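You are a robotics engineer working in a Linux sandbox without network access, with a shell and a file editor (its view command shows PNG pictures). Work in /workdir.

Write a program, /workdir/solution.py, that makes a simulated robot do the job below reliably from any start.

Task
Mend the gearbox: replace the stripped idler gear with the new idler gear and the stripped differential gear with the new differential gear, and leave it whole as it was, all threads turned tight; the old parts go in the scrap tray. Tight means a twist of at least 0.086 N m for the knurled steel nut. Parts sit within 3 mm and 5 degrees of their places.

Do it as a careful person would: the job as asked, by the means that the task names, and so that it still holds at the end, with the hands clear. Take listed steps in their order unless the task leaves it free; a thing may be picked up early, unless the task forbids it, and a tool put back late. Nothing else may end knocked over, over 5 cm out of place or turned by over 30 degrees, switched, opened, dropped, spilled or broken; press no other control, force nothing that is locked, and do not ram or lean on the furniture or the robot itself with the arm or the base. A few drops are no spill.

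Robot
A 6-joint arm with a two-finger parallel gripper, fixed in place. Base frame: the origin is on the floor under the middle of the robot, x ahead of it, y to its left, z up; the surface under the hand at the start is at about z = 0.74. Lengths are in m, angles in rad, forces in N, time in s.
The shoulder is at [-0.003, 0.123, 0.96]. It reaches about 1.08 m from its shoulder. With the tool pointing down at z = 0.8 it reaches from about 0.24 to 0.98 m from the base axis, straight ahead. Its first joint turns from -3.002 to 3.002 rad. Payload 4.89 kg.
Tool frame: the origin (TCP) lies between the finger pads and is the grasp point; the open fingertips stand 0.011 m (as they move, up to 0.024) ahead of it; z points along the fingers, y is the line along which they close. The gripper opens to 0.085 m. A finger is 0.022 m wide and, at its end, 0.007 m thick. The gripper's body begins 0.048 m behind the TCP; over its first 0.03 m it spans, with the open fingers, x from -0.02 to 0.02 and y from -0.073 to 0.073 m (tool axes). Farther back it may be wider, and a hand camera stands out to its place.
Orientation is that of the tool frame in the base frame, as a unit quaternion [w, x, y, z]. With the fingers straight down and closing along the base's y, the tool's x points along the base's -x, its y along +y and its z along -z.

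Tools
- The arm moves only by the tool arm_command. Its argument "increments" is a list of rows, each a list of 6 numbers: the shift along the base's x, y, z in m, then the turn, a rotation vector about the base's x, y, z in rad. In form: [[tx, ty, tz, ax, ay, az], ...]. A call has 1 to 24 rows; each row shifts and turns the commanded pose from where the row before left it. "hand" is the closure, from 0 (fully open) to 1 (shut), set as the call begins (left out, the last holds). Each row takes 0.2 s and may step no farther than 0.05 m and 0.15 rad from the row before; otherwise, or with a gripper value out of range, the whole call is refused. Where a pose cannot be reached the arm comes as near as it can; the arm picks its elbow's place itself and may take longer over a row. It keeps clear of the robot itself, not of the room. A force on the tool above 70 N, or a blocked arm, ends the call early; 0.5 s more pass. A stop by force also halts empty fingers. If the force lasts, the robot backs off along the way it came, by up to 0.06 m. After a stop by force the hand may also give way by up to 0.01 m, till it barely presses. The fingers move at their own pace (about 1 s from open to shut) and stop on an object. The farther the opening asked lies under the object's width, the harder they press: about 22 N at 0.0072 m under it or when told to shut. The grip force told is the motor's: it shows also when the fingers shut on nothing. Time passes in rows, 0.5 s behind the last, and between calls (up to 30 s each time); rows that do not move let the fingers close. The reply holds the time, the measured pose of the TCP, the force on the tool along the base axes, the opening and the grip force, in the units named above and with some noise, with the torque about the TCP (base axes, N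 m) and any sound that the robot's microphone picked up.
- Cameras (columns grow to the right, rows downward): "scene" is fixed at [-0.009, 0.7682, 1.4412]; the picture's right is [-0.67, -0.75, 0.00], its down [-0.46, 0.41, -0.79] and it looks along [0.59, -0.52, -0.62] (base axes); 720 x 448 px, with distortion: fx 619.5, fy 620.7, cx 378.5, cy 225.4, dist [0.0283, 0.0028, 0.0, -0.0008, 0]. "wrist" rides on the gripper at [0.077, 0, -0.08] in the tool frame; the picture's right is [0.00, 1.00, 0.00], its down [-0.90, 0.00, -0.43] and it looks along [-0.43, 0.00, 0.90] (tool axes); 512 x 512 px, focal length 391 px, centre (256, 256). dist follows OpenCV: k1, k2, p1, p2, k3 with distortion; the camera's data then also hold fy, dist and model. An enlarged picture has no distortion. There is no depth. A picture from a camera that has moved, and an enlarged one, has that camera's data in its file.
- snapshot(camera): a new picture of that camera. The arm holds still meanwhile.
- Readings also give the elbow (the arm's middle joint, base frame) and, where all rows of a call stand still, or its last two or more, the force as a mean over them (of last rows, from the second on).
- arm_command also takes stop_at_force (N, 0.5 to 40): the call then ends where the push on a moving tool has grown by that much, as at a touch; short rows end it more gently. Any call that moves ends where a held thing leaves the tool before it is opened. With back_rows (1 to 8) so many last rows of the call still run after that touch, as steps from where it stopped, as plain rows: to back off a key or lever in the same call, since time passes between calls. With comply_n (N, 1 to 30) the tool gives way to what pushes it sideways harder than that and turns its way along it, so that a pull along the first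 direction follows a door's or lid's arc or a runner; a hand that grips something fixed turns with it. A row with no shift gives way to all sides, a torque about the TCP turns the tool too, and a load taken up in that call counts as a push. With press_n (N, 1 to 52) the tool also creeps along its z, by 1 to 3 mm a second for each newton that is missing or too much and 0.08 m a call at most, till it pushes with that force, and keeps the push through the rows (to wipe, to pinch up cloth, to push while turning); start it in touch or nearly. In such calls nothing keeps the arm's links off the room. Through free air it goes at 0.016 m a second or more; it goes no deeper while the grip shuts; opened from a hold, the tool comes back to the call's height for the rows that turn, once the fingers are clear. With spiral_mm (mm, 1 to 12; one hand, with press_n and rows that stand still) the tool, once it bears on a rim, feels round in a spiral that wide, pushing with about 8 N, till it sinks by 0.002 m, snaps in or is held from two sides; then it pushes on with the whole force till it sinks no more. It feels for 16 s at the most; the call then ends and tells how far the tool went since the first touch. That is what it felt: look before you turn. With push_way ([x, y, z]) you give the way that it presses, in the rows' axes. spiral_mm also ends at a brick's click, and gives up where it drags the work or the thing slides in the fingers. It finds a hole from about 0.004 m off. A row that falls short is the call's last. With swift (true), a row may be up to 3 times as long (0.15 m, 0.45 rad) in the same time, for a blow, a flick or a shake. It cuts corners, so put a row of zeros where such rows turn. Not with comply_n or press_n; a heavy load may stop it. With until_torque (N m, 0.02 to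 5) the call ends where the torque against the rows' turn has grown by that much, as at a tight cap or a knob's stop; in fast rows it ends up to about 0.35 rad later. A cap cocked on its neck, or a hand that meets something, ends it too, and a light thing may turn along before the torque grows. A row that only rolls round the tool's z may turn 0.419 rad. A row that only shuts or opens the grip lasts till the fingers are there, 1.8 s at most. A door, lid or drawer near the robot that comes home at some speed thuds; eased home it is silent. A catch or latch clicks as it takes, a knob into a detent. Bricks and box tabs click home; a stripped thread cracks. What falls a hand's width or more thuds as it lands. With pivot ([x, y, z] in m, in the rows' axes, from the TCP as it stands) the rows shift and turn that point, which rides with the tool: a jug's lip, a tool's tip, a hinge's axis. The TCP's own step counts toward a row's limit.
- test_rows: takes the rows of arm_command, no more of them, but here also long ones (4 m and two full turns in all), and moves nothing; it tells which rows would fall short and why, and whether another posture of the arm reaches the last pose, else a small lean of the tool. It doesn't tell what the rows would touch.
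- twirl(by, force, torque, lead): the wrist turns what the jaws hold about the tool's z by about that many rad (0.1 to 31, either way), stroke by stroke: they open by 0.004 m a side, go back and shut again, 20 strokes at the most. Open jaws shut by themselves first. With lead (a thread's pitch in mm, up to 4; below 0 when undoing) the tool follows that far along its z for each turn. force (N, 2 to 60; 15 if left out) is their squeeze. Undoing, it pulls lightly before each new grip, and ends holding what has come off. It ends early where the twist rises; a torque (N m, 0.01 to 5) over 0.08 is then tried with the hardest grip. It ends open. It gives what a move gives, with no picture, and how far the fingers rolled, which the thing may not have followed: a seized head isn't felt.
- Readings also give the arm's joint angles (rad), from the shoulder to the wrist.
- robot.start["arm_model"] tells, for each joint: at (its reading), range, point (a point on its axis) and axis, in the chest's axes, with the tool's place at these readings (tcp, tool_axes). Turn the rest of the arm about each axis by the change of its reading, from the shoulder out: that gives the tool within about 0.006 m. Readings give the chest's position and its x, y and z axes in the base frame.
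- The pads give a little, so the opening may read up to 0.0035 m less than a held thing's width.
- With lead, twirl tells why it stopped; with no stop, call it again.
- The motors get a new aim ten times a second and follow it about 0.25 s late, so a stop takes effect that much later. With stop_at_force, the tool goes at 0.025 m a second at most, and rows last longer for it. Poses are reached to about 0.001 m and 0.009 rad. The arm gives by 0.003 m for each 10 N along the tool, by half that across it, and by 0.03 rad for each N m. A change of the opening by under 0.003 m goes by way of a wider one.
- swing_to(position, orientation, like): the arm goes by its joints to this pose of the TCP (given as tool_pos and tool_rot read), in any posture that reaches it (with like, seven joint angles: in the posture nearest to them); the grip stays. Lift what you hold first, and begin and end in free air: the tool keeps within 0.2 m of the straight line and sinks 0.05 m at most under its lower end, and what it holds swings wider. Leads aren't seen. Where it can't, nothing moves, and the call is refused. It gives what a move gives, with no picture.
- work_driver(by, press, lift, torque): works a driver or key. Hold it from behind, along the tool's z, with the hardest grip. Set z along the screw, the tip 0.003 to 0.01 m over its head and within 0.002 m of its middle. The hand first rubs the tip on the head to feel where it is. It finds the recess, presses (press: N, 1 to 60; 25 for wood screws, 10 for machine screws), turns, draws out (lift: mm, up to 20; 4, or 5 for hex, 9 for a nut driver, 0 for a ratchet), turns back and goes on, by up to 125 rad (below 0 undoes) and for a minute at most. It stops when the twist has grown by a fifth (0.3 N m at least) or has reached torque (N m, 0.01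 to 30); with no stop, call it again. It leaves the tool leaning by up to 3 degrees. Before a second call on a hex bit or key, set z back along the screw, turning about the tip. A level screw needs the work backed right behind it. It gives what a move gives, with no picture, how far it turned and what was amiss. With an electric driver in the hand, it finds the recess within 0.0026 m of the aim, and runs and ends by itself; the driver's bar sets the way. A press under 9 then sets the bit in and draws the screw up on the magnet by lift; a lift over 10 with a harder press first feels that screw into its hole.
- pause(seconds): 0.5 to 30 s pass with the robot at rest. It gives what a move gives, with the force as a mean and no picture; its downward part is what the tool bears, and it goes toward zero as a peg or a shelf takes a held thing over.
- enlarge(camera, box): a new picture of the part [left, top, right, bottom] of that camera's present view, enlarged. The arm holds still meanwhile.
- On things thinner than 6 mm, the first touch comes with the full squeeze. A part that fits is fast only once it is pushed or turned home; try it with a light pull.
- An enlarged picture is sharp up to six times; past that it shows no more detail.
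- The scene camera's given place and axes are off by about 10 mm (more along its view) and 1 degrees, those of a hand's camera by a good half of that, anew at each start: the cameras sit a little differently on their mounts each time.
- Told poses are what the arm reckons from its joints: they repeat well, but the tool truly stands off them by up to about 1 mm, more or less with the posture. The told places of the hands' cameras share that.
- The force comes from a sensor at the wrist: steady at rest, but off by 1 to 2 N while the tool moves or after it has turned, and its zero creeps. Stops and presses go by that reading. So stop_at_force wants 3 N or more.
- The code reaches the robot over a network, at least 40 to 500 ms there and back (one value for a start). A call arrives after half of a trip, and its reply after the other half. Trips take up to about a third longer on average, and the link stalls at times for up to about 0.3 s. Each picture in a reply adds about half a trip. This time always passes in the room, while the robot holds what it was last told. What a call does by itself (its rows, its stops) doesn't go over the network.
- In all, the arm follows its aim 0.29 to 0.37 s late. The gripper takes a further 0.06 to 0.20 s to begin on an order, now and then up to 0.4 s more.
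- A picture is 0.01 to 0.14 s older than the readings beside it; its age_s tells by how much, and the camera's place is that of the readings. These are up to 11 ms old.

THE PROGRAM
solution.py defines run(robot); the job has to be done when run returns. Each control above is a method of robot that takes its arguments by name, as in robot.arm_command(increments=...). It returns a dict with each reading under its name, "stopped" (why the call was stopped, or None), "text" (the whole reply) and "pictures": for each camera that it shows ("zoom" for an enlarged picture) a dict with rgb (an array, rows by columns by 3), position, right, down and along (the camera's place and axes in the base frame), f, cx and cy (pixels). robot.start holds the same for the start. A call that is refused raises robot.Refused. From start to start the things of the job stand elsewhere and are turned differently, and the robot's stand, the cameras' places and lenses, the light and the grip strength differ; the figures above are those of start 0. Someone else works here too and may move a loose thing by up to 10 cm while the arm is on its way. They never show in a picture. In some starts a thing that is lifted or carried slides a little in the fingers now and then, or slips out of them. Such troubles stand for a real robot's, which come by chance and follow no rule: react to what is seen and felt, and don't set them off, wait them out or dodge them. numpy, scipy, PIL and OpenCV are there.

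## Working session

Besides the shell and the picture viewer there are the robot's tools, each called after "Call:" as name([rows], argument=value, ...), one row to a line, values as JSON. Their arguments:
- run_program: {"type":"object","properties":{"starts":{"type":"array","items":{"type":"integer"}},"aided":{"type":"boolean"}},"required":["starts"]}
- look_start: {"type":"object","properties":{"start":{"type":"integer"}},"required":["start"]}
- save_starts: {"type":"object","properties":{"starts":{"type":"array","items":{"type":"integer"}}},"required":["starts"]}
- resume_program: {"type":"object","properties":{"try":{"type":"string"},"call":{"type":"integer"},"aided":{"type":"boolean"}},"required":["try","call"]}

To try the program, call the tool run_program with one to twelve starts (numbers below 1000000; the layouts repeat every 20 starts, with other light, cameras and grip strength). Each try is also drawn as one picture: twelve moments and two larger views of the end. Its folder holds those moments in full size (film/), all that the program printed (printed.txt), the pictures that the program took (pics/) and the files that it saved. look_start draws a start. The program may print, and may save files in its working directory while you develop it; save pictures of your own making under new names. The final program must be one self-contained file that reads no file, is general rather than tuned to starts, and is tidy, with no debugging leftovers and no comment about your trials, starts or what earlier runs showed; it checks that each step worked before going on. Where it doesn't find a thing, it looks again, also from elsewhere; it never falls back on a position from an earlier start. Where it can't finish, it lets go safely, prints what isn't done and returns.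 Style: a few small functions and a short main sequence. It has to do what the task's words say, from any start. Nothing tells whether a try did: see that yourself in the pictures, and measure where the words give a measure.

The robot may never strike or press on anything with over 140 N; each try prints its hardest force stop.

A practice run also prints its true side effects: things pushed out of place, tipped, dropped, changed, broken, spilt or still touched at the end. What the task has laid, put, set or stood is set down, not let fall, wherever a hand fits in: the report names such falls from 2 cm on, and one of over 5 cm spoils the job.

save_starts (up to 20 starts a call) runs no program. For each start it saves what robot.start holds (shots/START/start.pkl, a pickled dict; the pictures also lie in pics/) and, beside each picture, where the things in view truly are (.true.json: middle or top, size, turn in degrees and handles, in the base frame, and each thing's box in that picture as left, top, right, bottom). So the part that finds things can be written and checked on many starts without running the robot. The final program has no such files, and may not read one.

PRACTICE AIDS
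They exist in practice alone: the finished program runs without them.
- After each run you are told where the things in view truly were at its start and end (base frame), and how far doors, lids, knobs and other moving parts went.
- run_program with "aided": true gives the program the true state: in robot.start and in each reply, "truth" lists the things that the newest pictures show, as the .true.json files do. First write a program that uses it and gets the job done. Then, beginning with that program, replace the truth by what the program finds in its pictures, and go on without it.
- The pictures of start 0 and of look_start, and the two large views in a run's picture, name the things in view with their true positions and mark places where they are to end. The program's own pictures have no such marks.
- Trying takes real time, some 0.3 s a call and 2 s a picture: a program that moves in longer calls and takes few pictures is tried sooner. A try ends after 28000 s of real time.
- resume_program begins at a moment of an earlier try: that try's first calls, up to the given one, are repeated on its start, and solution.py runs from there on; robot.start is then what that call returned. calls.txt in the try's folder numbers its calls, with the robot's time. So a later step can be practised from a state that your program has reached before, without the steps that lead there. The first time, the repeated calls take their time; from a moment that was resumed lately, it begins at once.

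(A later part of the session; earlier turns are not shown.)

```bash
cd /workdir && ./build.sh dev && awk 'length>120' core.py | wc -l && wc -l core.py && cat src/a_head.py src/b_models.py
```

```text
0
1280 core.py
"""Mend the gearbox: strip it, scrap the two worn gears, fit the new ones and build it up again.

Things are found by fitting their known edges to pictures. Poses are 4x4 matrices in the base frame.
A part's origin is the middle of its top. The case's origin is on the board, midway between the cover's
studs, with y toward the shaft. The hand's frame is the tool's, turned so that its z points up.
"""
from contextlib import suppress
from copy import copy
from dataclasses import dataclass, replace
from itertools import product

import cv2
import numpy as np
from numpy.linalg import inv, norm
from scipy.optimize import least_squares
from scipy.spatial.transform import Rotation as Rot

MM = 0.001
TURN = 2 * np.pi
ACROSS = np.pi / 2  # the hand's yaw on the case at which the fingers close across it


class Trouble(Exception):
    """A step did not work."""


# ---------------------------------------------------------------- geometry

def pose_of(shift=(0, 0, 0), turn=(0, 0, 0)):
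    """One pose, or many, from shifts and rotation vectors."""
    shift, turn = np.broadcast_arrays(np.asarray(shift, float), np.asarray(turn, float))
    pose = np.zeros(shift.shape[:-1] + (4, 4))
    pose[..., :3, :3], pose[..., :3, 3], pose[..., 3, 3] = Rot.from_rotvec(turn.copy()).as_matrix(), shift, 1
    return pose


def upright(place=(0, 0, 0), yaw=0.):
    return pose_of(place, np.multiply.outer(yaw, (0, 0, 1)))


def raised(pose, by):
    return upright((0, 0, by)) @ pose


def at_height(pose, z):
    return raised(pose, z - pose[2, 3])


def carry(pose, points):
    """Points of a frame in its parent's frame; many poses give many sets of points."""
    shift = pose[..., None, :3, 3] if pose.ndim > 2 else pose[:3, 3]
    return np.asarray(points) @ np.swapaxes(pose[..., :3, :3], -1, -2) + shift


def yaw_of(pose):
    return np.arctan2(pose[..., 1, 0] - pose[..., 0, 1], pose[..., 0, 0] + pose[..., 1, 1])


def lean_of(pose):
    return np.arccos(np.clip(pose[2, 2], -1, 1))


def bearing(pose):
    return np.arctan2(pose[..., 1, 3], pose[..., 0, 3])


def wrap(angle, period=TURN):
    return (angle + period / 2) % period - period / 2


def grid(*axes):
    return np.stack(np.meshgrid(*axes, indexing="ij"), -1).reshape(-1, len(axes))


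def span(extent, step):
    return np.arange(-round(extent / step), round(extent / step) + 1) * step

# ---------------------------------------------------------------- what the things look like (sizes in mm)

# How the inside of an edge differs from its outside, as weights on red, green and blue.
BRIGHT, DARK, BLUE, WARM, ANY = (.33, .33, .33), (-.33, -.33, -.33), (-.4, 0, .6), (.6, 0, -.4), (0, 0, 0)


def edge(corners, z, inside, step=3.):
    """Samples along a line that has the inside on its left.

    Each holds a point, the line's direction, the inside's colour and the side that it is seen from (0: any).
    """
    corners, rows = np.array(corners, float), []
    for a, b in zip(corners, corners[1:]):
        count = max(1, round(norm(b - a) / step))
        rows += [[*(a + (b - a) * (i + .5) / count) * MM, z * MM, *(b - a) / norm(b - a), 0, *inside, 0, 0, 0]
                 for i in range(count)]
    return np.array(rows)


def circle(radius, angles, x=0, y=0):
    return np.c_[x - radius * np.sin(angles), y + radius * np.cos(angles)]


def ring(radius, z, inside, x=0, y=0, count=16):
    corners = circle(radius / np.cos(np.pi / count), np.linspace(0, TURN, count + 1), x, y)
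    return edge(corners, z, inside, step=99)


def teeth(count, module, z, inside):
    pitch, radius = TURN / count, count * module / 2
    radii = np.resize(radius + module * np.array([-1.15, 1.05, 1.05, -1.15]), 4 * count + 1)
    angles = (np.arange(count + 1)[:, None] + [-.39, -.16, .16, .39]).ravel()[:4 * count + 1] * pitch
    return edge(circle(radii, angles), z, inside)


def sides(half_x, half_y, y, z, inside, long_x, long_y):
    """The straight middle pieces of a rectangle's four sides."""
    lines = [[(half_x, -long_y), (half_x, long_y)], [(long_x, half_y), (-long_x, half_y)]]
    return np.vstack([edge(np.multiply(line, sign) + (0, y), z, inside, 5) for line in lines for sign in (1, -1)])


def shifted(shape, y, z):
    return shape + np.r_[0, y * MM, z * MM, np.zeros(9)]


def facing(shape, pose):
    """A flat piece of a shape, moved to that pose; it is seen from its upper side only."""
    return np.c_[carry(pose, shape[:, :3]), shape[:, 3:6] @ pose[:3, :3].T, shape[:, 6:9],
                 np.tile(pose[:3, 2], (len(shape), 1))]


def outward(shape):
    return np.cross(shape[:, 3:6], (0, 0, 1))


def silhouette(rim, height):
    """The edges of a wall that stand against the background: its top where it faces away, else its foot."""
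    return np.vstack([np.c_[rim[:, :9], -outward(rim)], np.c_[shifted(rim, 0, -height)[:, :9], outward(rim)]])


def leaning(angle, count):
    return tuple(pose_of(turn=np.c_[circle(angle, np.arange(count) * TURN / count), np.zeros(count)]))


def yawed(count, period):
    return tuple(upright(yaw=np.arange(count) * period / count))


@dataclass(eq=False)
class Kind:
    """A sort of part in one of the ways that it can lie."""
    core: np.ndarray  # edges that look much the same however it leans
    outline: np.ndarray  # what tells it from afar
    detail: np.ndarray  # the other edges
    face: np.ndarray  # points that show its colour
    pitch: float  # the spin after which it looks the same; 0 if it is round
    height: float
    discs: tuple  # what it covers, as seen from above: y, z and radius of each disc
    width: float  # between the pads
    depth: float  # how far below its top the fingertips reach
    grip_y: float = 0.
    turns: tuple = tuple(np.arange(36) * TURN / 36)  # the hand's yaws on it that give a grip
    stances: tuple = (np.eye(4),)  # the ways that it may be turned, as far as they look different from afar
    rough: float = 2.5 * MM  # how far off its outline may be and still match
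    gain: float = 1.  # makes up for edges that show poorly
    axis: tuple = (0, 0, 1)  # where its proper top faces
    slant: float = 0.  # the hand's slant on it that serves to tip it over
    upsets: tuple = ()  # the other ways that it can lie
    regrips: tuple = ()  # the same, as it is when gripped in another way

    @property
    def shape(self):
        return np.vstack([self.core, self.detail])

    @property
    def spins(self):
        """Small turns among which one brings its teeth into line."""
        return span(.12, .024) if self.pitch else np.zeros(1)


def flattened(shape):
    return shape * np.r_[1, 1, 0, np.ones(9)]


def overturned(kind, core, **changes):
    """A part that lies upside down, with its flat side on top."""
    return replace(kind, core=flattened(core), outline=flattened(kind.outline), detail=flattened(kind.detail),
                   face=flattened(kind.face), discs=np.multiply(kind.discs, (1, 0, 1)), axis=(0, 0, -1), **changes)


def on_side(top, bottom, radius, length, **changes):
    """A round part that lies on its ribbed side, from the edges of its two faces."""
    middle, half = upright((0, 0, -radius * MM)), length / 2
    faces = [facing(face, middle @ pose_of((sign * half * MM, 0, 0), (0, sign * TURN / 4, 0)))
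             for face, sign in ((top, -1), (bottom, 1))]
    ends = np.vstack([edge([(x, -1), (x, 1)], radius, ANY) for x in (-half, half)])
    ribbed = np.vstack([ends, edge([(-half, 0), (half, 0)], radius, ANY, half)])
    fine, coarse = (np.vstack([facing(strip, middle @ pose_of(turn=(angle, 0, 0))) for angle in angles])
                    for strip, angles in ((ribbed, span(1.8, .14)), (ends, span(1.05, .35))))
    outline = np.vstack([coarse, *[edge([(-half, y), (half, y)], -radius, ANY) for y in (-radius, radius)]])
    kind = Kind(fine, outline, np.vstack(faces), ring(half / 2, 0, ANY), TURN, 2 * radius * MM,
                ((0, 0, radius),), 2 * radius * MM, (radius + 4) * MM, turns=(0, np.pi), axis=(-1, 0, 0),
                stances=yawed(12, np.pi), gain=1.7, **changes)
    return replace(kind, regrips=(replace(kind, width=length * MM, depth=11 * MM, turns=(ACROSS, -ACROSS)),))


HOLES = np.vstack([ring(3.6, -1.8, DARK, x, y) for x, y in circle(16.9, np.arange(6) * TURN / 6)])
HEXAGON = edge(circle(6.3, np.arange(7) * TURN / 6), 0, DARK, .8)
BEARINGS = [np.vstack([ring(10.42, 0, WARM, y=y, count=24), ring(7.35, .8, DARK, y=y)]) for y in (-24, 38)]
RIM = edge([(-12, 54), (-20, 46), *circle(31, np.radians(np.arange(40, 321, 20)), y=-24), (20, 46), (12, 54),
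            (-12, 54)], 0, BLUE)
LIP = np.c_[RIM[:, :3] - 3 * MM * outward(RIM), RIM[:, 3:6], np.tile((*DARK, 0, 0, 0), (len(RIM), 1))]
EARS = np.vstack([edge(circle(6.7, span(1.6, .4) + (y < 0) * np.pi, y=y), 0, BLUE) for y in (-66, 66)])
WALLS = silhouette(np.vstack([RIM[::2], EARS]), 18)
NUT_TOP, NUT_BOTTOM = (np.vstack([ring(8.55, 0, ANY, count=48), ring(hole, 0, ANY)]) for hole in (2.3, 2.75))
IDLER_HUB = np.vstack([ring(5.48, -.7, ANY, count=24), ring(2.75, 0, ANY, count=24)])
DIFF_HUB = np.vstack([ring(6.97, -.55, ANY, count=32), ring(3.23, 0, ANY, count=24)])
IDLER_BUSH, DIFF_BUSH = (np.vstack([ring(radius, 0, ANY, count=24) for radius in radii])
                         for radii in ((4.87, 3.25), (6.3, 3.75)))

NUT = Kind(NUT_TOP, NUT_TOP[::2], NUT_TOP[:0], ring(6, 0, ANY), 0, 12 * MM, ((0, 0, 9),), 18 * MM, 10 * MM,
           rough=1.4 * MM)
SPUR = Kind(np.vstack([HEXAGON, ring(25.5, -1.8, WARM)]),
            np.vstack([ring(26.4, -1.8, WARM, count=32), ring(5.8, 0, DARK)]),
            np.vstack([HOLES, teeth(66, .8, -1.95, WARM)]), ring(22, -1.8, ANY),
            TURN / 6, 10 * MM, ((0, 0, 27),), 53 * MM, 8.5 * MM, gain=1.4)
COVER = Kind(np.vstack([RIM[::2], *[b[:24:2] for b in BEARINGS]]), RIM[::2],
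             np.vstack([RIM[1::2], *BEARINGS, ring(2.3, 0, DARK, y=-66), ring(2.3, 0, DARK, y=66)]), ring(11, 0, ANY),
             TURN, 18 * MM, ((-66, 0, 7), (-24, 0, 31), (10, 0, 22), (38, 0, 22), (66, 0, 7)), 40 * MM, 15 * MM,
             14 * MM, (ACROSS, -ACROSS), yawed(48, TURN), rough=4 * MM)
IDLER = Kind(IDLER_HUB, np.vstack([ring(13.6, -2, ANY, count=24), ring(4, 0, DARK)]), teeth(28, 1, -2, ANY),
             ring(9, -2, ANY), TURN / 28, 14 * MM, ((0, 0, 15),), 27 * MM, 11 * MM)
DIFF = Kind(DIFF_HUB, np.vstack([ring(24.6, -16, ANY, count=32), ring(4, 0, DARK, count=8)]),
            teeth(50, 1, -16, ANY), ring(18, -16, ANY), TURN / 50, 28 * MM, ((0, -16, 26), (0, 0, 7)), 14 * MM, 13 * MM,
            gain=1.15)

NUT.upsets = (overturned(NUT, NUT_BOTTOM, slant=-.3),
              on_side(np.vstack([NUT_TOP[:48], ring(2.3, 0, DARK)]), np.vstack([NUT_TOP[:48], ring(2.75, 0, BRIGHT)]),
                      9, 12, rough=NUT.rough))
SPUR.upsets = (overturned(SPUR, SPUR.core, slant=-.65),)
COVER.upsets = (replace(COVER, core=np.vstack([WALLS, LIP[::2]]), detail=LIP[1::2], turns=(-ACROSS,), gain=1.3,
                        axis=(0, 0, -1), slant=-.7),)
IDLER.upsets = (overturned(IDLER, IDLER_BUSH, slant=-.45), on_side(shifted(IDLER_HUB, 0, 2), IDLER_BUSH, 14, 12))
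DIFF.upsets = (overturned(DIFF, DIFF_BUSH, slant=-.75, width=50 * MM, stances=(np.eye(4), *leaning(.72, 16))),
               on_side(shifted(DIFF_HUB, 0, 16), DIFF_BUSH, 25, 12))
LEANS = np.array([np.eye(4), *leaning(.3, 8), *leaning(.55, 12), *leaning(.8, 20)])

CASE = np.vstack([sides(44.8, 84.8, 2, 7, ANY, 40, 80),
                  *[ring(3.1, 8, DARK, x, y) for x in (-36, 36) for y in (-74, 78)]])
STOPS = sides(51.6, 91.6, 2, 4.7, WARM, 28, 56)
WHOLE = np.vstack([CASE, STOPS, shifted(RIM[RIM[:, 1] < .01], 0, 32), shifted(BEARINGS[0][:24], 0, 32),
                   shifted(DIFF_HUB, -24, 42), shifted(HOLES, 38, 56), shifted(NUT_TOP, 38, 68),
                   shifted(NUT_TOP, -66, 44)])

TABLE_Z, BOARD_THICK, TRAY_FLOOR, BOX_TOP = .74, 9 * MM, 4 * MM, 68 * MM
# Blocks that stand in the way, in the frame of the case or the tray: x, y, half sizes and top.
BOARD, LEAFLET = (25, -3, 115, 300, 0), (290, 50, 100, 300, 250)
CASE_BLOCKS = (BOARD, LEAFLET, (0, 2, 52, 92, 9), (0, 0, 31, 75, 14), (0, -66, 2, 2, 43), (0, 66, 2, 2, 43),
               (0, -24, 3, 3, 27), (0, 15, 3, 3, 27), (0, 38, 10, 10, 26), (0, 38, 7, 7, 67))
TRAY_BLOCKS = ((0, 0, 55, 65, 4), (-53, 0, 3, 65, 22), (53, 0, 3, 65, 22), (0, -63, 55, 3, 22), (0, 63, 55, 3, 22))
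# Points that cover the hand above its fingers: the palm, the camera, the flange and the wrist.
HAND = MM * np.vstack([grid(span(20, 20), span(70, 14), [48]), grid([-95, -65], span(25, 25), [70, 100]),
                       grid(span(40, 20), span(30, 15), np.arange(80, 170, 20)),
                       grid(span(60, 20), span(60, 20), np.arange(190, 310, 20))])
FINGER = MM * grid([-13, 13], [40, 70], [-13, 35])  # the corners of an open finger
# Ranges of (red - blue) / (red + blue), counted from that of the grey board.
STEEL, WHITE, BROWN, ORANGE, NAVY = (-.1, .35), (-.05, .15), (.15, .55), (.3, 2), (-2, -.25)


@dataclass(eq=False)
class Part:
    name: str
    proper: Kind
    tint: tuple
    seat: np.ndarray  # its place, in the case's frame
    pin_top: float  # the height on the case of what it is slid over
    mounted: bool = False  # known to sit in its place; a nut is then tight
    pose: np.ndarray = None  # where it was last known to be
    fallen: bool = False  # it may now lie any way up, and on top of things

    def __post_init__(self):
        self.kind = self.proper  # how it lay when last seen
        self.tried = []  # the hand's poses that gave no hold on it

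    @property
    def kinds(self):
        return (self.proper, *self.proper.upsets) if self.fallen and not self.mounted else (self.kind,)


def make_part(name, kind, tint, y, top, pin_top):
    return Part(name, kind, tint, upright((0, y * MM, top * MM)), pin_top * MM, mounted=True)


def footprint(kind, spare=0.):
    """Points that cover a part's top, and so much to spare round it."""
    points = grid(span(.06, 4 * MM), span(.1, 4 * MM), [0])
    return points[np.any([norm(points - (0, y * MM, 0), axis=1) <= radius * MM + spare
                          for y, _, radius in kind.discs], axis=0)]


def underside(kind):
    return footprint(kind) - (0, 0, kind.height)


def finger_points(kind, spare=0.):
    """Points that cover the fingers' ends, in the hand's frame, as they close on such a part."""
    y = np.linspace(kind.width / 2, kind.width / 2 + 18 * MM + spare, 7)
    return grid(np.linspace(-1, 1, 7) * (11 * MM + spare), np.r_[-y, y], [-fingertips(kind.width)])


def grip_poses(kind, turns, slants):
    """The hand's poses on a part, turned about it and slanted about the line along which the fingers close."""
    sine = np.abs(np.sin(slants))
    inset = 3 * MM / np.maximum(sine, 3 / 11)  # from the finger's lower corner to the part's middle
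    pads = upright(np.c_[0 * sine, kind.grip_y + 0 * sine, inset * sine - kind.depth], turns)
    return (pads @ pose_of(turn=np.outer(slants, (0, 1, 0)))
            @ upright(np.outer(np.sign(slants) * (inset - 11 * MM), (1, 0, 0)) + (0, 0, fingertips(kind.width))))
```

```bash
cd /workdir && cat src/c_vision.py
```

```text
# ---------------------------------------------------------------- fitting shapes to pictures

GOOD_FIT, FAIR_FIT = .4, .28


class View:
    """A picture and its camera, whose told place is corrected by the mount's error (shift and turn)."""

    def __init__(self, picture, mount=np.zeros(6), grey=0.):
        self.rgb, self.grey = picture["rgb"].astype(np.float32), grey
        self.focal, self.centre = picture["f"], np.array([picture["cx"], picture["cy"]]) - .5
        axes = Rot.from_matrix(np.c_[picture["right"], picture["down"], picture["along"]])
        self.told, self.mount, self.blurred = pose_of(picture["position"], axes.as_rotvec()), mount, {}

    def project(self, points, mount=None):
        mount = self.mount if mount is None else mount
        local = carry(inv(self.told @ pose_of(mount[:3], mount[3:])), points)
        return local[..., :2] / np.maximum(local[..., 2:], MM) * self.focal + self.centre

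    def scale(self, point):
        return self.focal / norm(point - self.told[:3, 3])

    def aim_at(self, z):
        """About where the camera's axis comes down to that height."""
        origin, axis = self.told[:3, 3], self.told[:3, 2]
        return origin + axis * (z - origin[2]) / min(axis[2], -.3)

    def inside(self, pixels):
        return np.all((pixels > 4) & (pixels < np.array(self.rgb.shape[1::-1]) - 5), -1)

    def beside(self, things, points):
        """Those of the points that none of the things, each given by points, hides."""
        mask = np.zeros(self.rgb.shape[:2], np.uint8)
        for thing in things:
            cv2.fillConvexPoly(mask, cv2.convexHull(self.project(thing).astype(np.int32)), 1)
        columns, rows = self.project(points).astype(int).T
        return points[mask[rows, columns] == 0]

    def sample(self, pixels, blur=.7):
        blur = round(max(blur, .7), 1)
        if blur not in self.blurred:
            self.blurred[blur] = cv2.GaussianBlur(self.rgb, (0, 0), blur)
        flat = np.zeros((pixels.size // 1024 + 1, 512, 2), np.float32)
        flat.ravel()[:pixels.size] = pixels.ravel()
        values = cv2.remap(self.blurred[blur], flat, None, cv2.INTER_LINEAR, borderMode=cv2.BORDER_REPLICATE)
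        return values.reshape(-1, 3)[:pixels.size // 2].reshape(pixels.shape[:-1] + (3,))

    def tint(self, points):
        colour = self.sample(self.project(points), 1.5)
        return (colour[..., 0] - colour[..., 2]) / (colour[..., 0] + colour[..., 2] + 10) - self.grey

    def blue_only(self):
        """The same view in two colours: blue, and all the rest."""
        view, red, blue = copy(self), self.rgb[..., :1], self.rgb[..., 2:]
        is_blue = (red - blue) / (red + blue + 10) - self.grey < NAVY[1]
        view.rgb, view.blurred = np.where(is_blue, (50, 50, 200), (100, 100, 50)).astype(np.float32), {}
        return view

    def trace(self, shape, pose):
        """The pixels of a shape's samples, outside the picture if they face away, and the outward normals there."""
        pixels = self.project(carry(pose, shape[:, :3]))
        along = self.project(carry(pose, shape[:, :3] + 1e-4 * shape[:, 3:6])) - pixels
        if shape[:, 9:].any():
            pixels[((carry(inv(pose), self.told[None, :3, 3]) - shape[:, :3]) * shape[:, 9:]).sum(-1) < 0] = -99
        return pixels, along[..., ::-1] * (-1, 1) / (norm(along, axis=-1, keepdims=True) + 1e-9)

    def contrast(self, shape, pixels, normals, width):
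        """The change of colour, of the expected kind, across each sample and along it."""
        out, side = normals * width, normals[..., ::-1] * (-width, width)
        inner, outer, left, right = (self.sample(pixels + step, .7 * width) for step in (-out, out, side, -side))
        level, colour = (inner + outer).mean(-1) + 20, shape[:, 6:9]
        across, along = (np.where(colour.any(-1), (change * colour).sum(-1), np.sqrt((change ** 2).mean(-1))) / level
                         for change in (inner - outer, left - right))
        return across, np.abs(along)


def match(views, shape, poses, width):
    """For each pose, how much of the shape's edges the views show there (up to 1), give or take width."""
    scores, batch = [[]], 100000 // len(shape)
    for first in range(0, len(poses), batch):
        some, total = poses[first:first + batch], 0
        for view in views:
            pixels, normals = view.trace(shape, some)
            across, along = view.contrast(shape, pixels, normals, max(1, width * view.scale(poses[:, :3, 3].mean(0))))
            seen = view.inside(pixels)
            value = seen * (across - along) / (np.abs(across) + along + .03)
            total = total + value.sum(-1) / np.maximum(seen.sum(-1), .7 * len(shape))
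        scores.append(total / len(views))
    return np.concatenate(scores)


def search(views, shape, pose, width, x=(0,), y=(0,), z=(0,), rx=(0,), ry=(0,), rz=(0,)):
    """The best match among these changes to a pose, or to several; they are in the pose's own axes."""
    steps = grid(x, y, z, rx, ry, rz)
    changes = pose_of(steps[:, :3], steps[:, 3:] * (1, 1, 0)) @ upright(yaw=steps[:, 5])
    poses = (pose[..., None, :, :] @ changes).reshape(-1, 4, 4)
    return poses[match(views, shape, poses, width).argmax()]


def nearest_edges(view, shape, pose, reach):
    """For each sample the pixel of the nearest fitting edge, its normal, its strength and a tolerance."""
    pixels, normals = view.trace(shape, pose)
    reach = max(1.5, reach * view.scale(pose[:3, 3]))
    offsets = span(1.5 * reach, .15 * reach)
    across, along = view.contrast(shape, pixels + offsets[:, None, None] * normals, normals, max(1, reach / 4))
    value = np.maximum(across - along, 0)[1:-1] * (across[1:-1] >= across[:-2]) * (across[1:-1] > across[2:])
    value = value / (value + .05) * np.exp(-.5 * (offsets[1:-1, None] / reach) ** 2)
    best, each = value.argmax(0), np.arange(len(shape))
    before, top, after = (across[best + k, each] for k in range(3))
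    fraction = np.clip(.5 * (before - after) / np.minimum(before - 2 * top + after, -1e-6), -.5, .5)
    found = pixels + (offsets[best + 1] + fraction * .15 * reach)[:, None] * normals
    return found, normals, value[best, each] * view.inside(pixels), np.full(len(shape), reach / 2.5)


def refine(views, shape, pose, spread, reaches=(1, .6, .4, .4), mount_spread=np.zeros(6)):
    """Fit the pose, within its spread, to the nearest edges; also the views' mount if that has a spread."""
    spread, change, mount = np.r_[spread, mount_spread], np.zeros(12), views[0].mount
    free = np.flatnonzero(spread)

    def misfit(c):
        points = carry(pose @ pose_of(c[:3], c[3:6]), shape[:, :3])
        return ((np.concatenate([view.project(points, mount + c[6:]) for view in views]) - found) * normals).sum(-1)

    for reach in reaches:
        edges = [nearest_edges(view, shape, pose @ pose_of(change[:3], change[3:6]), reach * MM) for view in views]
        found, normals, strength, tolerance = map(np.concatenate, zip(*edges))
        slope = (np.array([misfit(change + 1e-5 * np.eye(12)[i]) for i in free]) - misfit(change)) / 1e-5
        for _ in range(4):
            error = misfit(change)
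            weighted = slope * strength / (1 + (error / tolerance) ** 2) ** 2 / (1 + tolerance ** 2)
            change[free] -= np.linalg.solve(weighted @ slope.T + np.diag(spread[free] ** -2.),
                                            weighted @ error + change[free] / spread[free] ** 2)
        for view in views:
            view.mount = mount + change[6:]
    pose = pose @ pose_of(change[:3], change[3:6])
    return pose, match(views, shape, pose[None], .3 * MM)[0]


def peaks(poses, scores, least, apart, count):
    """The best few poses that lie apart from each other."""
    found, scores = [], scores.copy()
    while len(found) < count and len(scores) and scores.max() > least:
        found.append(poses[scores.argmax()])
        scores[norm(poses[:, :3, 3] - found[-1][:3, 3], axis=1) < apart] = -1
    return found


def floor_in_view(view, z, step):
    """Points of the level plane at this height that the picture shows."""
    middle = view.aim_at(z)
    steps = span(.8 * norm(middle - view.told[:3, 3]), step)
    points = grid(steps + middle[0], steps + middle[1], [z])
    return points[view.inside(view.project(points))]


def tinted(view, points, face, tint):
    """Which of the points have that tint round them."""
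    value = np.median(view.tint(points[:, None] + face[::2, :3]), -1)
    return (value > tint[0]) & (value < tint[1])


def stood(points, stances):
    """A pose at each point for each stance."""
    return (upright(points)[:, None] @ np.array(stances)).reshape(-1, 4, 4)


def spot_gearbox(view):
    """Likely poses of the whole gearbox: an orange disc, and beside it a blue one that it may partly hide."""
    points = floor_in_view(view, TABLE_Z + BOARD_THICK + 32 * MM, 4 * MM)
    points = points[np.mean(view.tint(points[:, None] + ring(20, 0, ANY)[:, :3]) < NAVY[1], -1) > .2]
    poses = stood(points, COVER.stances) @ upright((0, 24 * MM, -32 * MM))
    poses = poses[tinted(view, carry(poses, [(0, 38 * MM, 56 * MM)])[:, 0], SPUR.face, ORANGE)]
    shape = np.vstack([shifted(RIM[RIM[:, 1] < .01], 0, 32), shifted(SPUR.outline[:32], 38, 56), STOPS[::2]])
    return peaks(poses, match([view], shape, poses, 3 * MM), .1, .03, 3)


def spot_part(view, kind, tint, points):
    """Poses of such a part with its top at these points, and how well the picture bears each out."""
    poses = stood(points[tinted(view, points, kind.face, tint)], kind.stances)
    return poses, match([view], kind.outline, poses, kind.rough)


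def settle(views, kind, pose):
    """Bring a standing part's rough pose nearer, in place and in lean."""
    for step, lean in ((1.5 * MM, .06), (.5 * MM, .02)):
        near, leans = span(3 * step, step), span(5 * lean, lean)
        pose = search(views, kind.core, pose, .7 * step, near, near, 1.5 * near)
        pose = search(views, kind.outline, pose, MM, rx=leans, ry=leans)
    return pose


def rough_poses(views, kind, tint, start):
    """A few likely poses of a part that may lie some way from the start, and may lean."""
    wide = np.arange(-7, 8) * max(2 * MM, 1.2 * kind.rough)
    points = start[:3, 3] + grid(wide, wide, wide)
    points = points[points[:, 2] > TABLE_Z + .75 * kind.height]
    points = points[np.all([tinted(view, points, kind.face, tint) for view in views], 0)]
    poses = stood(points, kind.stances if kind.axis[0] else LEANS @ upright(yaw=yaw_of(start)))
    poses = peaks(poses, match(views, kind.outline, poses, kind.rough), .2, 6 * MM, 3)
    return poses if kind.axis[0] else [settle(views, kind, pose) for pose in poses]


def cover_poses(views, start):
    """The two likeliest poses of the cover near the start, rolled any way, from the bounds of what is blue."""
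    views = [view.blue_only() for view in views]
    poses = (start @ upright(yaw=[0, np.pi])[:, None] @ pose_of(turn=grid([0], span(1.2, .6), [0]))).reshape(-1, 4, 4)
    for reaches in ((20, 15, 10), (10, 7, 5), (5, 4, 3), (3, 2, 1)):
        poses = np.array([refine(views, WALLS, pose, (.03,) * 3 + (.4,) * 3, reaches)[0] for pose in poses])
    return peaks(poses, match(views, WALLS, poses, MM), .2, 3 * MM, 2)


def fit_standing(views, kind, start, rough):
    """Fits of a part that stands level or leans; its hub counts as much as all its teeth."""
    wide = span(12 * MM, 1.2 * MM)
    level = search(views, kind.core, start, 1.2 * MM, wide, wide, span(12 * MM, 2 * MM))
    for pose in [level, settle(views, kind, level), *rough]:
        pose, _ = refine(views, kind.core, pose, (.003, .003, .003, .01, .01, .1), (1.5, 1, .6))
        pose = search(views, kind.shape, pose, .5 * MM, rz=span(min(kind.pitch / 2, .55), .01))
        pose, score = refine(views, kind.shape, pose, (.002, .002, .002, .1, .1, .1 * bool(kind.pitch)))
        yield pose, (score + match(views, kind.core, pose[None], .3 * MM)[0]) / 2


def fit_lying(views, kind, start, rough):
    wide, near = span(8 * MM, MM), span(MM, .5 * MM)
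    for turn in np.arange(4) * TURN / 4:
        pose = search(views, kind.shape[::3], (rough + [start])[0], .8 * MM, wide, wide, 2 * wide,
                      rz=turn + span(.13, .13))
        pose = search(views, kind.shape, pose, .4 * MM, near, near, 2 * near, rz=span(.12, .04))
        pose, score = refine(views, kind.shape, pose, (.002, .002, .002, 0, .05, .1))
        yield search(views, kind.detail, pose, .3 * MM, rz=(0, np.pi)), score


def fit_part(views, part, guess):
    """The ways that a part may lie near the guess, the likeliest first: how well each matches, its kind and pose."""
    fits = []
    for kind in part.kinds:
        start = upright(guess[:3, 3] + (0, 0, kind.height - part.kind.height), yaw_of(guess))
        if part.proper is COVER:
            rough = cover_poses(views, start)
        else:
            rough = rough_poses(views, kind, part.tint, start) if part.fallen else []
        for pose, score in (fit_lying if kind.axis[0] else fit_standing)(views, kind, start, rough):
            shade = np.median([view.tint(carry(pose, kind.face[:, :3])) for view in views])
            if part.tint[0] < shade < part.tint[1] and (lean_of(pose) < .9 or part.proper is COVER):
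                fits.append((kind.gain * score, kind, pose))
    return sorted(fits, key=lambda fit: -fit[0])


def spot_tray(view, floor):
    """The tray's pose if the picture shows all of it, else None."""
    step = 2 * MM
    points = floor_in_view(view, floor + 20 * MM, step)
    red, green, blue = view.sample(view.project(points), 1.5).T
    points = points[(red > 1.8 * green + 5) & (green < 1.4 * blue + 5)]
    if len(points) < 1500:
        return None
    points = points[norm(points - np.median(points, 0), axis=1) < .095]
    (x, y), (a, b), degrees = cv2.minAreaRect(points[:, :2].astype(np.float32))
    whole = .1 < min(a, b) < .125 and .12 < max(a, b) < .145
    return upright((x, y, floor), np.radians(degrees) + (a > b) * TURN / 4) if whole else None


def fit_mount(views, case):
    """From views of the whole gearbox: its pose and how well it matches. Sets the views' mount."""
    points, pixels = WHOLE[::8, :3], []
    for view in views:
        near = span(30 * MM, 2.5 * MM)
        pose = search([view], WHOLE[::3], case, 2.5 * MM, near, near, span(12 * MM, 6 * MM), rz=span(.08, .04))
        pose, _ = refine([view], WHOLE, pose, (.005,) * 3 + (.02,) * 3, (3, 2, 1.5, 1, .6))
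        pixels.append(view.project(carry(pose, points)))

    def placed(change):
        return case @ upright((change[6], change[7], 0), change[8])

    def misfit(change):
        seen = [view.project(carry(placed(change), points), change[:6]) for view in views]
        return np.r_[.1 * np.ravel(np.subtract(seen, pixels)), change[:6] / .01]

    change = least_squares(misfit, np.zeros(9), x_scale=MM, loss="soft_l1", f_scale=.2).x
    for view in views:
        view.mount = change[:6]
    return refine(views, WHOLE, placed(change), (.003, .003, 0, 0, 0, .02), (1.5, 1, .6, .4), np.full(6, .005))


def fit_held(view, kind, hand, load):
    """A held part's pose, about as it was gripped, and how well it matches."""
    starts = hand @ upright(grid([0], span(1.2 * MM, .4 * MM), span(2 * MM, .5 * MM))) @ load
    pose = search([view], kind.shape, starts, .5 * MM, rz=kind.spins)
    return refine([view], kind.shape, pose, (.0002, .0002, .0004, *[.02 if kind.pitch else .005] * 3))
```

```bash
cd /workdir && cat src/d_arm.py src/e_bench.py
```

```text
# ---------------------------------------------------------------- the arm

OPEN, SHUT = .085, 0.
LEAD = .7 * MM  # a nut's rise for each turn
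STILL = [0.] * 6
GAPS = np.array([0, 8.8, 17.2, 25.2, 34.4, 42.4, 51.2, 68.5, 85.3]) * MM
CLOSURES = [1, .9, .8, .7, .6, .5, .4, .2, 0]
TIPS = np.array([24.4, 24.5, 24.6, 24.3, 23.6, 22.7, 21.2, 17.3, 11.3]) * MM


def fingertips(gap):
    """How far the fingertips reach below the hand's origin."""
    return np.interp(gap, GAPS, TIPS)


def rows_along(path):
    turns = Rot.from_matrix(path[1:, :3, :3] @ path[:-1, :3, :3].transpose(0, 2, 1)).as_rotvec()
    return np.c_[np.diff(path[:, :3, 3], axis=0), turns]


class Arm:
    def __init__(self, robot):
        self.robot, self.reading = robot, robot.start
        self.aim = self.pose

    @property
    def pose(self):
        turn = Rot.from_quat(np.roll(self.reading["tool_rot"], -1)) * Rot.from_rotvec((0, np.pi, 0))
        return pose_of(self.reading["tool_pos"], turn.as_rotvec())

    @property
    def gap(self):
        return self.reading["finger_gap"]

    def middle_yaw(self, pose):
        """The hand's yaw at that place with the wrist in the middle of its range."""
        return self.reading["joint angles"][0] + wrap(bearing(pose) - bearing(self.pose))

    def unwound(self, pose):
        return self.middle_yaw(pose) + wrap(yaw_of(pose) - self.middle_yaw(pose))

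    def between(self, start, target, count):
        """Evenly spaced poses from the start to the target, both included."""
        ends = [np.r_[pose[:3, 3], Rot.from_matrix((pose @ upright(yaw=-yaw_of(pose)))[:3, :3]).as_rotvec(),
                      self.unwound(pose)] for pose in (start, target)]
        way = np.linspace(*ends, count + 1)
        return pose_of(way[:, :3], way[:, 3:6]) @ upright(yaw=way[:, 6])

    def reaches(self, *targets):
        """Whether the arm can go straight to each target in turn."""
        rows = np.vstack([rows_along(self.between(*leg, 6)) for leg in zip((self.aim,) + targets, targets)])
        return "fall short" not in self.robot.test_rows(increments=rows.tolist())["text"]

    def command(self, rows, gap=None, **options):
        """Run the rows; False if the call was stopped."""
        if gap is not None:
            options["hand"] = float(np.interp(gap, GAPS, CLOSURES))
        self.reading = self.robot.arm_command(increments=np.array(rows, float).tolist(), **options)
        short = "out of reach" in self.reading["text"]
        if short:
            self.reading = self.robot.arm_command(increments=rows_along(self.between(self.pose, self.aim, 24)).tolist())
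        if short or self.reading["stopped"]:
            self.aim = self.pose
        if short:
            raise Trouble("the arm does not reach that far")
        return not self.reading["stopped"]

    def move(self, target, gap=None, step=.04, **options):
        """Go straight to the target; False if something stopped the hand on the way."""
        shift, turn = 20 * norm(rows_along(self.between(self.aim, target, 20)).reshape(-1, 2, 3), axis=2).max(0)
        rows = np.vstack([rows_along(self.between(self.aim, target, 1 + int(max(shift / step, turn / .14)))), STILL])
        if not all(self.command(some, gap, **options) for some in np.array_split(rows, 1 + (len(rows) - 1) // 24)):
            return False
        self.aim = target
        return True

    def go(self, target, gap=None, **options):
        if not self.move(target, gap, **options):
            raise Trouble(f"the hand was stopped: {self.reading['stopped']}")

    def line_up(self, target):
        """Come down to the target in two guarded legs, each of which makes good the error of the last."""
        for height in (5 * MM, 0):
            self.aim = self.pose
            self.go(raised(target, height), step=5 * MM, stop_at_force=6)

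    def feel(self, z, force=4):
        """Move slowly up or down to that height; True if the hand met something first."""
        return not self.move(at_height(self.aim, z), step=2 * MM, stop_at_force=force)

    def set_gap(self, gap):
        self.command([STILL], gap)

    def roll(self, yaw, gap, rise=0., step=.41, **options):
        """Set the fingers, then turn the wrist alone; False if the call was stopped."""
        turn = yaw - self.unwound(self.aim)
        count = 1 + int(abs(turn) / step)
        self.aim = raised(self.aim, rise) @ upright(yaw=turn)
        return self.command([STILL, [0, 0, rise, 0, 0, 0]] + [[0, 0, 0, 0, 0, turn / count]] * count, gap, **options)

    def twirl(self, yaw, torque):
        """From that yaw, give the nut between the fingers one tightening stroke; True if its twist rose so high."""
        self.roll(yaw, NUT.width + 7 * MM)
        self.reading = self.robot.twirl(by=.9, force=60, torque=torque, lead=LEAD / MM)
        self.aim = self.pose
        return "torque asked" in (self.reading["stopped"] or "")

    def swing(self, target):
        """Go round the robot to the target, high above the things on the table."""
        level = max(self.aim[2, 3], TABLE_Z + .34)
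        self.go(at_height(self.aim, level), OPEN)
        turn = bearing(target) - bearing(self.aim)
        ahead = upright(yaw=-turn) @ at_height(target, level)
        count = 1 + int(abs(turn) / .4)
        for share, pose in zip(np.linspace(0, 1, count + 1)[1:], self.between(self.aim, ahead, count)[1:]):
            self.go(upright(yaw=share * turn) @ pose)


# ---------------------------------------------------------------- knowing where things are

SURVEY = [(x, y, 0) for x in (-.06, -.22) for y in (-.14, .05, -.33, .22)]  # in the case's frame


class Bench:
    """Looks for the things on the bench and keeps track of them."""

    def __init__(self, robot, parts):
        self.robot, self.arm, self.parts = robot, Arm(robot), parts
        self.lens = View(robot.start["pictures"]["wrist"])
        self.camera = inv(self.arm.pose) @ self.lens.told
        self.mount, self.grey = np.zeros(6), 0.
        self.case = self.tray = None
        self.held = self.load = None  # the part in the hand and its pose in the hand's frame

    @property
    def floor(self):
        return self.case[2, 3]

    def look(self, points=None):
        """A picture from the hand's camera, enlarged on the points if they are given."""
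        if points is None:
            return View(self.robot.snapshot(camera="wrist")["pictures"]["wrist"], self.mount, self.grey)
        self.lens.told, size = self.arm.pose @ self.camera, len(self.lens.rgb)
        pixels = self.lens.project(points, self.mount)
        half = int(min(np.ptp(pixels, axis=0).max() / 2 + 36, size / 2))
        middle = np.clip((pixels.min(0) + pixels.max(0)) / 2, half, size - half).astype(int)
        box = np.r_[middle - half, middle + half].tolist()
        return View(self.robot.enlarge(camera="wrist", box=box)["pictures"]["zoom"], self.mount, self.grey)

    def travel(self, target, gap=None):
        """Go to the target, or to as low above it as is safe, passing over all that stands in between."""
        points = np.vstack([HAND, grid(span(11 * MM, 11 * MM), span(.05, .025), [-TIPS.max()])])
        if self.held:
            points = np.vstack([points, carry(self.load, underside(self.held.kind))])
        path = self.arm.between(self.arm.aim, target, 20)
        points = carry(inv(self.case) @ path, points)
        tall = np.all(np.abs(points[..., :2]) < (.046, .09), -1)
        tall |= any(part.fallen or part.kind is not part.proper for part in self.parts if part is not self.held)
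        lifts = np.maximum((np.where(tall, BOX_TOP + 8 * MM, 36 * MM) - points[..., 2]).max(-1), 0)
        stops = [0]
        while stops[-1] < 20:
            ahead = np.arange(1, 21 - stops[-1])
            stops.append(stops[-1] + ahead[((lifts[stops[-1] + ahead] - lifts[stops[-1]] - MM) / ahead).argmax()])
        for index in stops[int(lifts[0] < MM):]:
            self.arm.go(raised(path[index], lifts[index]), gap if index else None, step=.03 if self.held else .045)

    def hover(self, spot, height):
        """Bring the open hand so high over a spot, leaning toward the case if need be; False if it is out of reach."""
        toward = np.cross((0, 0, 1), self.case[:3, 3] - spot[:3, 3])
        for lean in (0, .2, .4, .6):
            hand = pose_of(spot[:3, 3], lean * toward / (norm(toward) + MM)) @ upright((0, 0, height), yaw_of(spot))
            if self.arm.reaches(hand):
                self.travel(hand, OPEN)
                return True
        return False

    def ground(self, points, margin=0., but=None):
        """The height of what stands under each point, or within the margin of it."""
        heights = np.full(points.shape[:-1], self.floor - BOARD_THICK)
        for frame, blocks in ((self.case, CASE_BLOCKS), (self.tray, TRAY_BLOCKS * (self.tray is not None))):
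            for x, y, half_x, half_y, top in np.multiply(blocks, MM):
                within = np.abs(carry(inv(frame), points)[..., :2] - (x, y)) < np.add((half_x, half_y), margin)
                heights[within.all(-1) & (heights < self.floor + top)] = self.floor + top
        for part in self.others(but):
            for y, z, radius in np.multiply(part.kind.discs, MM):
                centre = carry(part.pose, (0, y, z))
                within = norm(points[..., :2] - centre[:2], axis=-1) < radius + margin
                heights[within & (heights < centre[2])] = centre[2]
        return heights

    def headroom(self, points, margin, but):
        """For each set of points, how high it is above all that stands under it."""
        return (points[..., 2] - self.ground(points, margin, but)).min(-1)

    def set_case(self, pose):
        self.case = pose
        for part in self.parts:
            if part.mounted:
                part.pose = pose @ part.seat

    def find_gearbox(self):
        """Find the whole gearbox, and learn from it how the hand's camera sits."""
        scene = View(self.robot.snapshot(camera="scene")["pictures"]["scene"])
        middle = upright(scene.aim_at(TABLE_Z))
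        for guess in [*spot_gearbox(scene), *upright(yaw=[0, .4, -.4, .8, -.8]) @ middle]:
            with suppress(Trouble):
                self.arm.swing(upright(yaw=bearing(guess)) @ upright((np.clip(norm(guess[:2, 3]) - .08, .4, .7), 0, 0)))
                if any(self.calibrate(pose) for pose in spot_gearbox(self.look())):
                    return
        raise Trouble("the gearbox was not found")

    def calibrate(self, guess):
        self.case, self.mount, views = guess, np.zeros(6), []
        for x, y, height, yaw in ((-.08, -.14, .25, 0), (-.06, .05, .25, 0), (0, 0, .15, -ACROSS), (0, 0, .15, 0),
                                  (0, 0, .15, ACROSS)):
            self.hover(guess @ upright((x, y, 0), yaw), height)
            views.append(self.look())
        pose, score = fit_mount(views, guess)
        if score < GOOD_FIT:
            return False
        self.arm.go(pose @ upright((0, 38 * MM, BOX_TOP + fingertips(SHUT) + .025), ACROSS), SHUT)
        if not self.arm.feel(self.arm.aim[2, 3] - .05):
            raise Trouble("the top of the gearbox was not felt")
        rise = self.arm.pose[2, 3] - fingertips(SHUT) - BOX_TOP - pose[2, 3]
        self.mount = views[0].mount + np.r_[rise * views[0].told[2, :3], 0, 0, 0]
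        self.set_case(raised(pose, rise))
        self.grey = np.median(views[0].tint(carry(pose, grid(span(.06, .01), span(.08, .01) - .19, [0]))))
        self.arm.go(raised(self.arm.aim, .04))
        return True

    def find_case(self):
        for place, yaw, reach, step in (((0, 0, .135), 0, 8 * MM, MM), ((0, 0, .135), ACROSS, 8 * MM, MM),
                                        ((-.06, 0, .25), 0, .12, 4 * MM)):
            self.travel(self.case @ upright(place, yaw), OPEN)
            views, near = [self.look()], span(reach, step)
            pose = search(views, np.vstack([CASE, STOPS])[::2], self.case, step, near, near,
                          rz=span(4 * reach, 10 * step))
            pose, score = refine(views, CASE, pose, (.003, .003, 0, 0, 0, .03), (step / MM, 1, .6, .4))
            if score > FAIR_FIT:
                return self.set_case(pose)
        raise Trouble("the case was not found")

    def survey(self, near, closely=False):
        """Pictures of the bench from above, beginning near that place; closely, the first are from three sides."""
        for turn in (0, 1.5, -1.5) if closely else ():
            if self.hover(upright((*near[:2, 3], self.floor), yaw_of(self.case) + turn), .16):
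                yield self.look()
        spots = self.case @ upright(SURVEY)
        for spot in spots[np.argsort(norm(spots[:, :2, 3] - near[:2, 3], axis=1))]:
            if self.hover(spot, .25):
                yield self.look()

    def find_tray(self):
        for view in self.survey(self.case @ upright((0, .2, 0)) if self.tray is None else self.tray):
            pose = spot_tray(view, self.floor)
            if pose is not None:
                self.tray = pose @ upright(yaw=np.pi * (np.cos(yaw_of(pose) - yaw_of(self.case)) < 0))
                return
        raise Trouble("the scrap tray was not found")

    def inspect(self, part, guess, turn=0.):
        """Look at a part closely from two sides; its pose is noted if it is really there."""
        views, yaws = [], yaw_of(self.case) + turn + np.array([-.7, .7])
        for yaw in sorted(yaws, key=lambda yaw: abs(wrap(yaw - yaw_of(self.arm.aim)))):
            if not self.hover(upright(guess[:3, 3], yaw), .125 if part.proper is COVER else .08):
                return False
            views.append(self.look(carry(guess, footprint(part.kind, 12 * MM * part.fallen))))
        expected = guess is part.pose and not part.fallen
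        for score, kind, pose in fit_part(views, part, guess):
            if score > (FAIR_FIT if expected else GOOD_FIT) and not self.is_other_steel(part, kind, pose):
                if lean_of(pose) < (.17 if part.proper is NUT else .06):
                    pose = upright(pose[:3, 3], yaw_of(pose))
                part.kind, part.pose, part.fallen = kind, pose, False
                return True
        return False

    def is_other_steel(self, part, kind, pose):
        """Whether what looks like this nut is another nut or a bearing: off its stud, and inside a known thing."""
        middle = carry(pose, [(0, 0, -kind.height / 2)])
        on_stud = norm(carry(inv(self.case @ part.seat), middle)[0, :2]) < 3 * MM
        return part.proper is NUT and not on_stud and self.headroom(middle, 0, part) < 0

    def others(self, part):
        return [other for other in self.parts if other is not part and other.pose is not None]

    def guesses(self, view, part):
        """Where a picture seems to show the part, the likeliest first; one that fell is likelier near its drop."""
        things = [carry(view.told @ inv(self.camera), FINGER * (1, side, 1)) for side in (-1, 1)]
        things += [carry(other.pose, ring(6, 0, ANY)[:, :3]) for other in self.others(part)]
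        found = []
        for kind in part.kinds:
            for level in self.floor + np.arange(4 if part.fallen else 1) * .02:
                points = view.beside(things, floor_in_view(view, level + kind.height, max(kind.rough, 2 * MM)))
                rise = self.ground(points, 12 * MM, part) - level
                poses, scores = spot_part(view, kind, part.tint, points[(rise > -15 * MM) & (rise < .1)])
                if part.fallen and part.pose is not None:
                    scores += .1 * np.exp(-norm(poses[:, :2, 3] - part.pose[:2, 3], axis=1) / .05)
                found.append((raised(poses, part.kind.height - kind.height), scores))
        return peaks(*map(np.concatenate, zip(*found)), .1 if part.proper is COVER else .25, .022, 4)

    def find(self, part):
        """Find a part where it was last seen, or else anywhere on the bench."""
        if part.pose is not None and self.inspect(part, part.pose):
            return
        for view in self.survey(self.case @ upright((0, -.14, 0)) if part.pose is None else part.pose, part.fallen):
            turn = yaw_of(self.arm.aim) - yaw_of(self.case)
            if any(self.inspect(part, guess, turn) for guess in self.guesses(view, part)):
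                return
        part.fallen = True
        raise Trouble(f"the {part.name} was not found")
```

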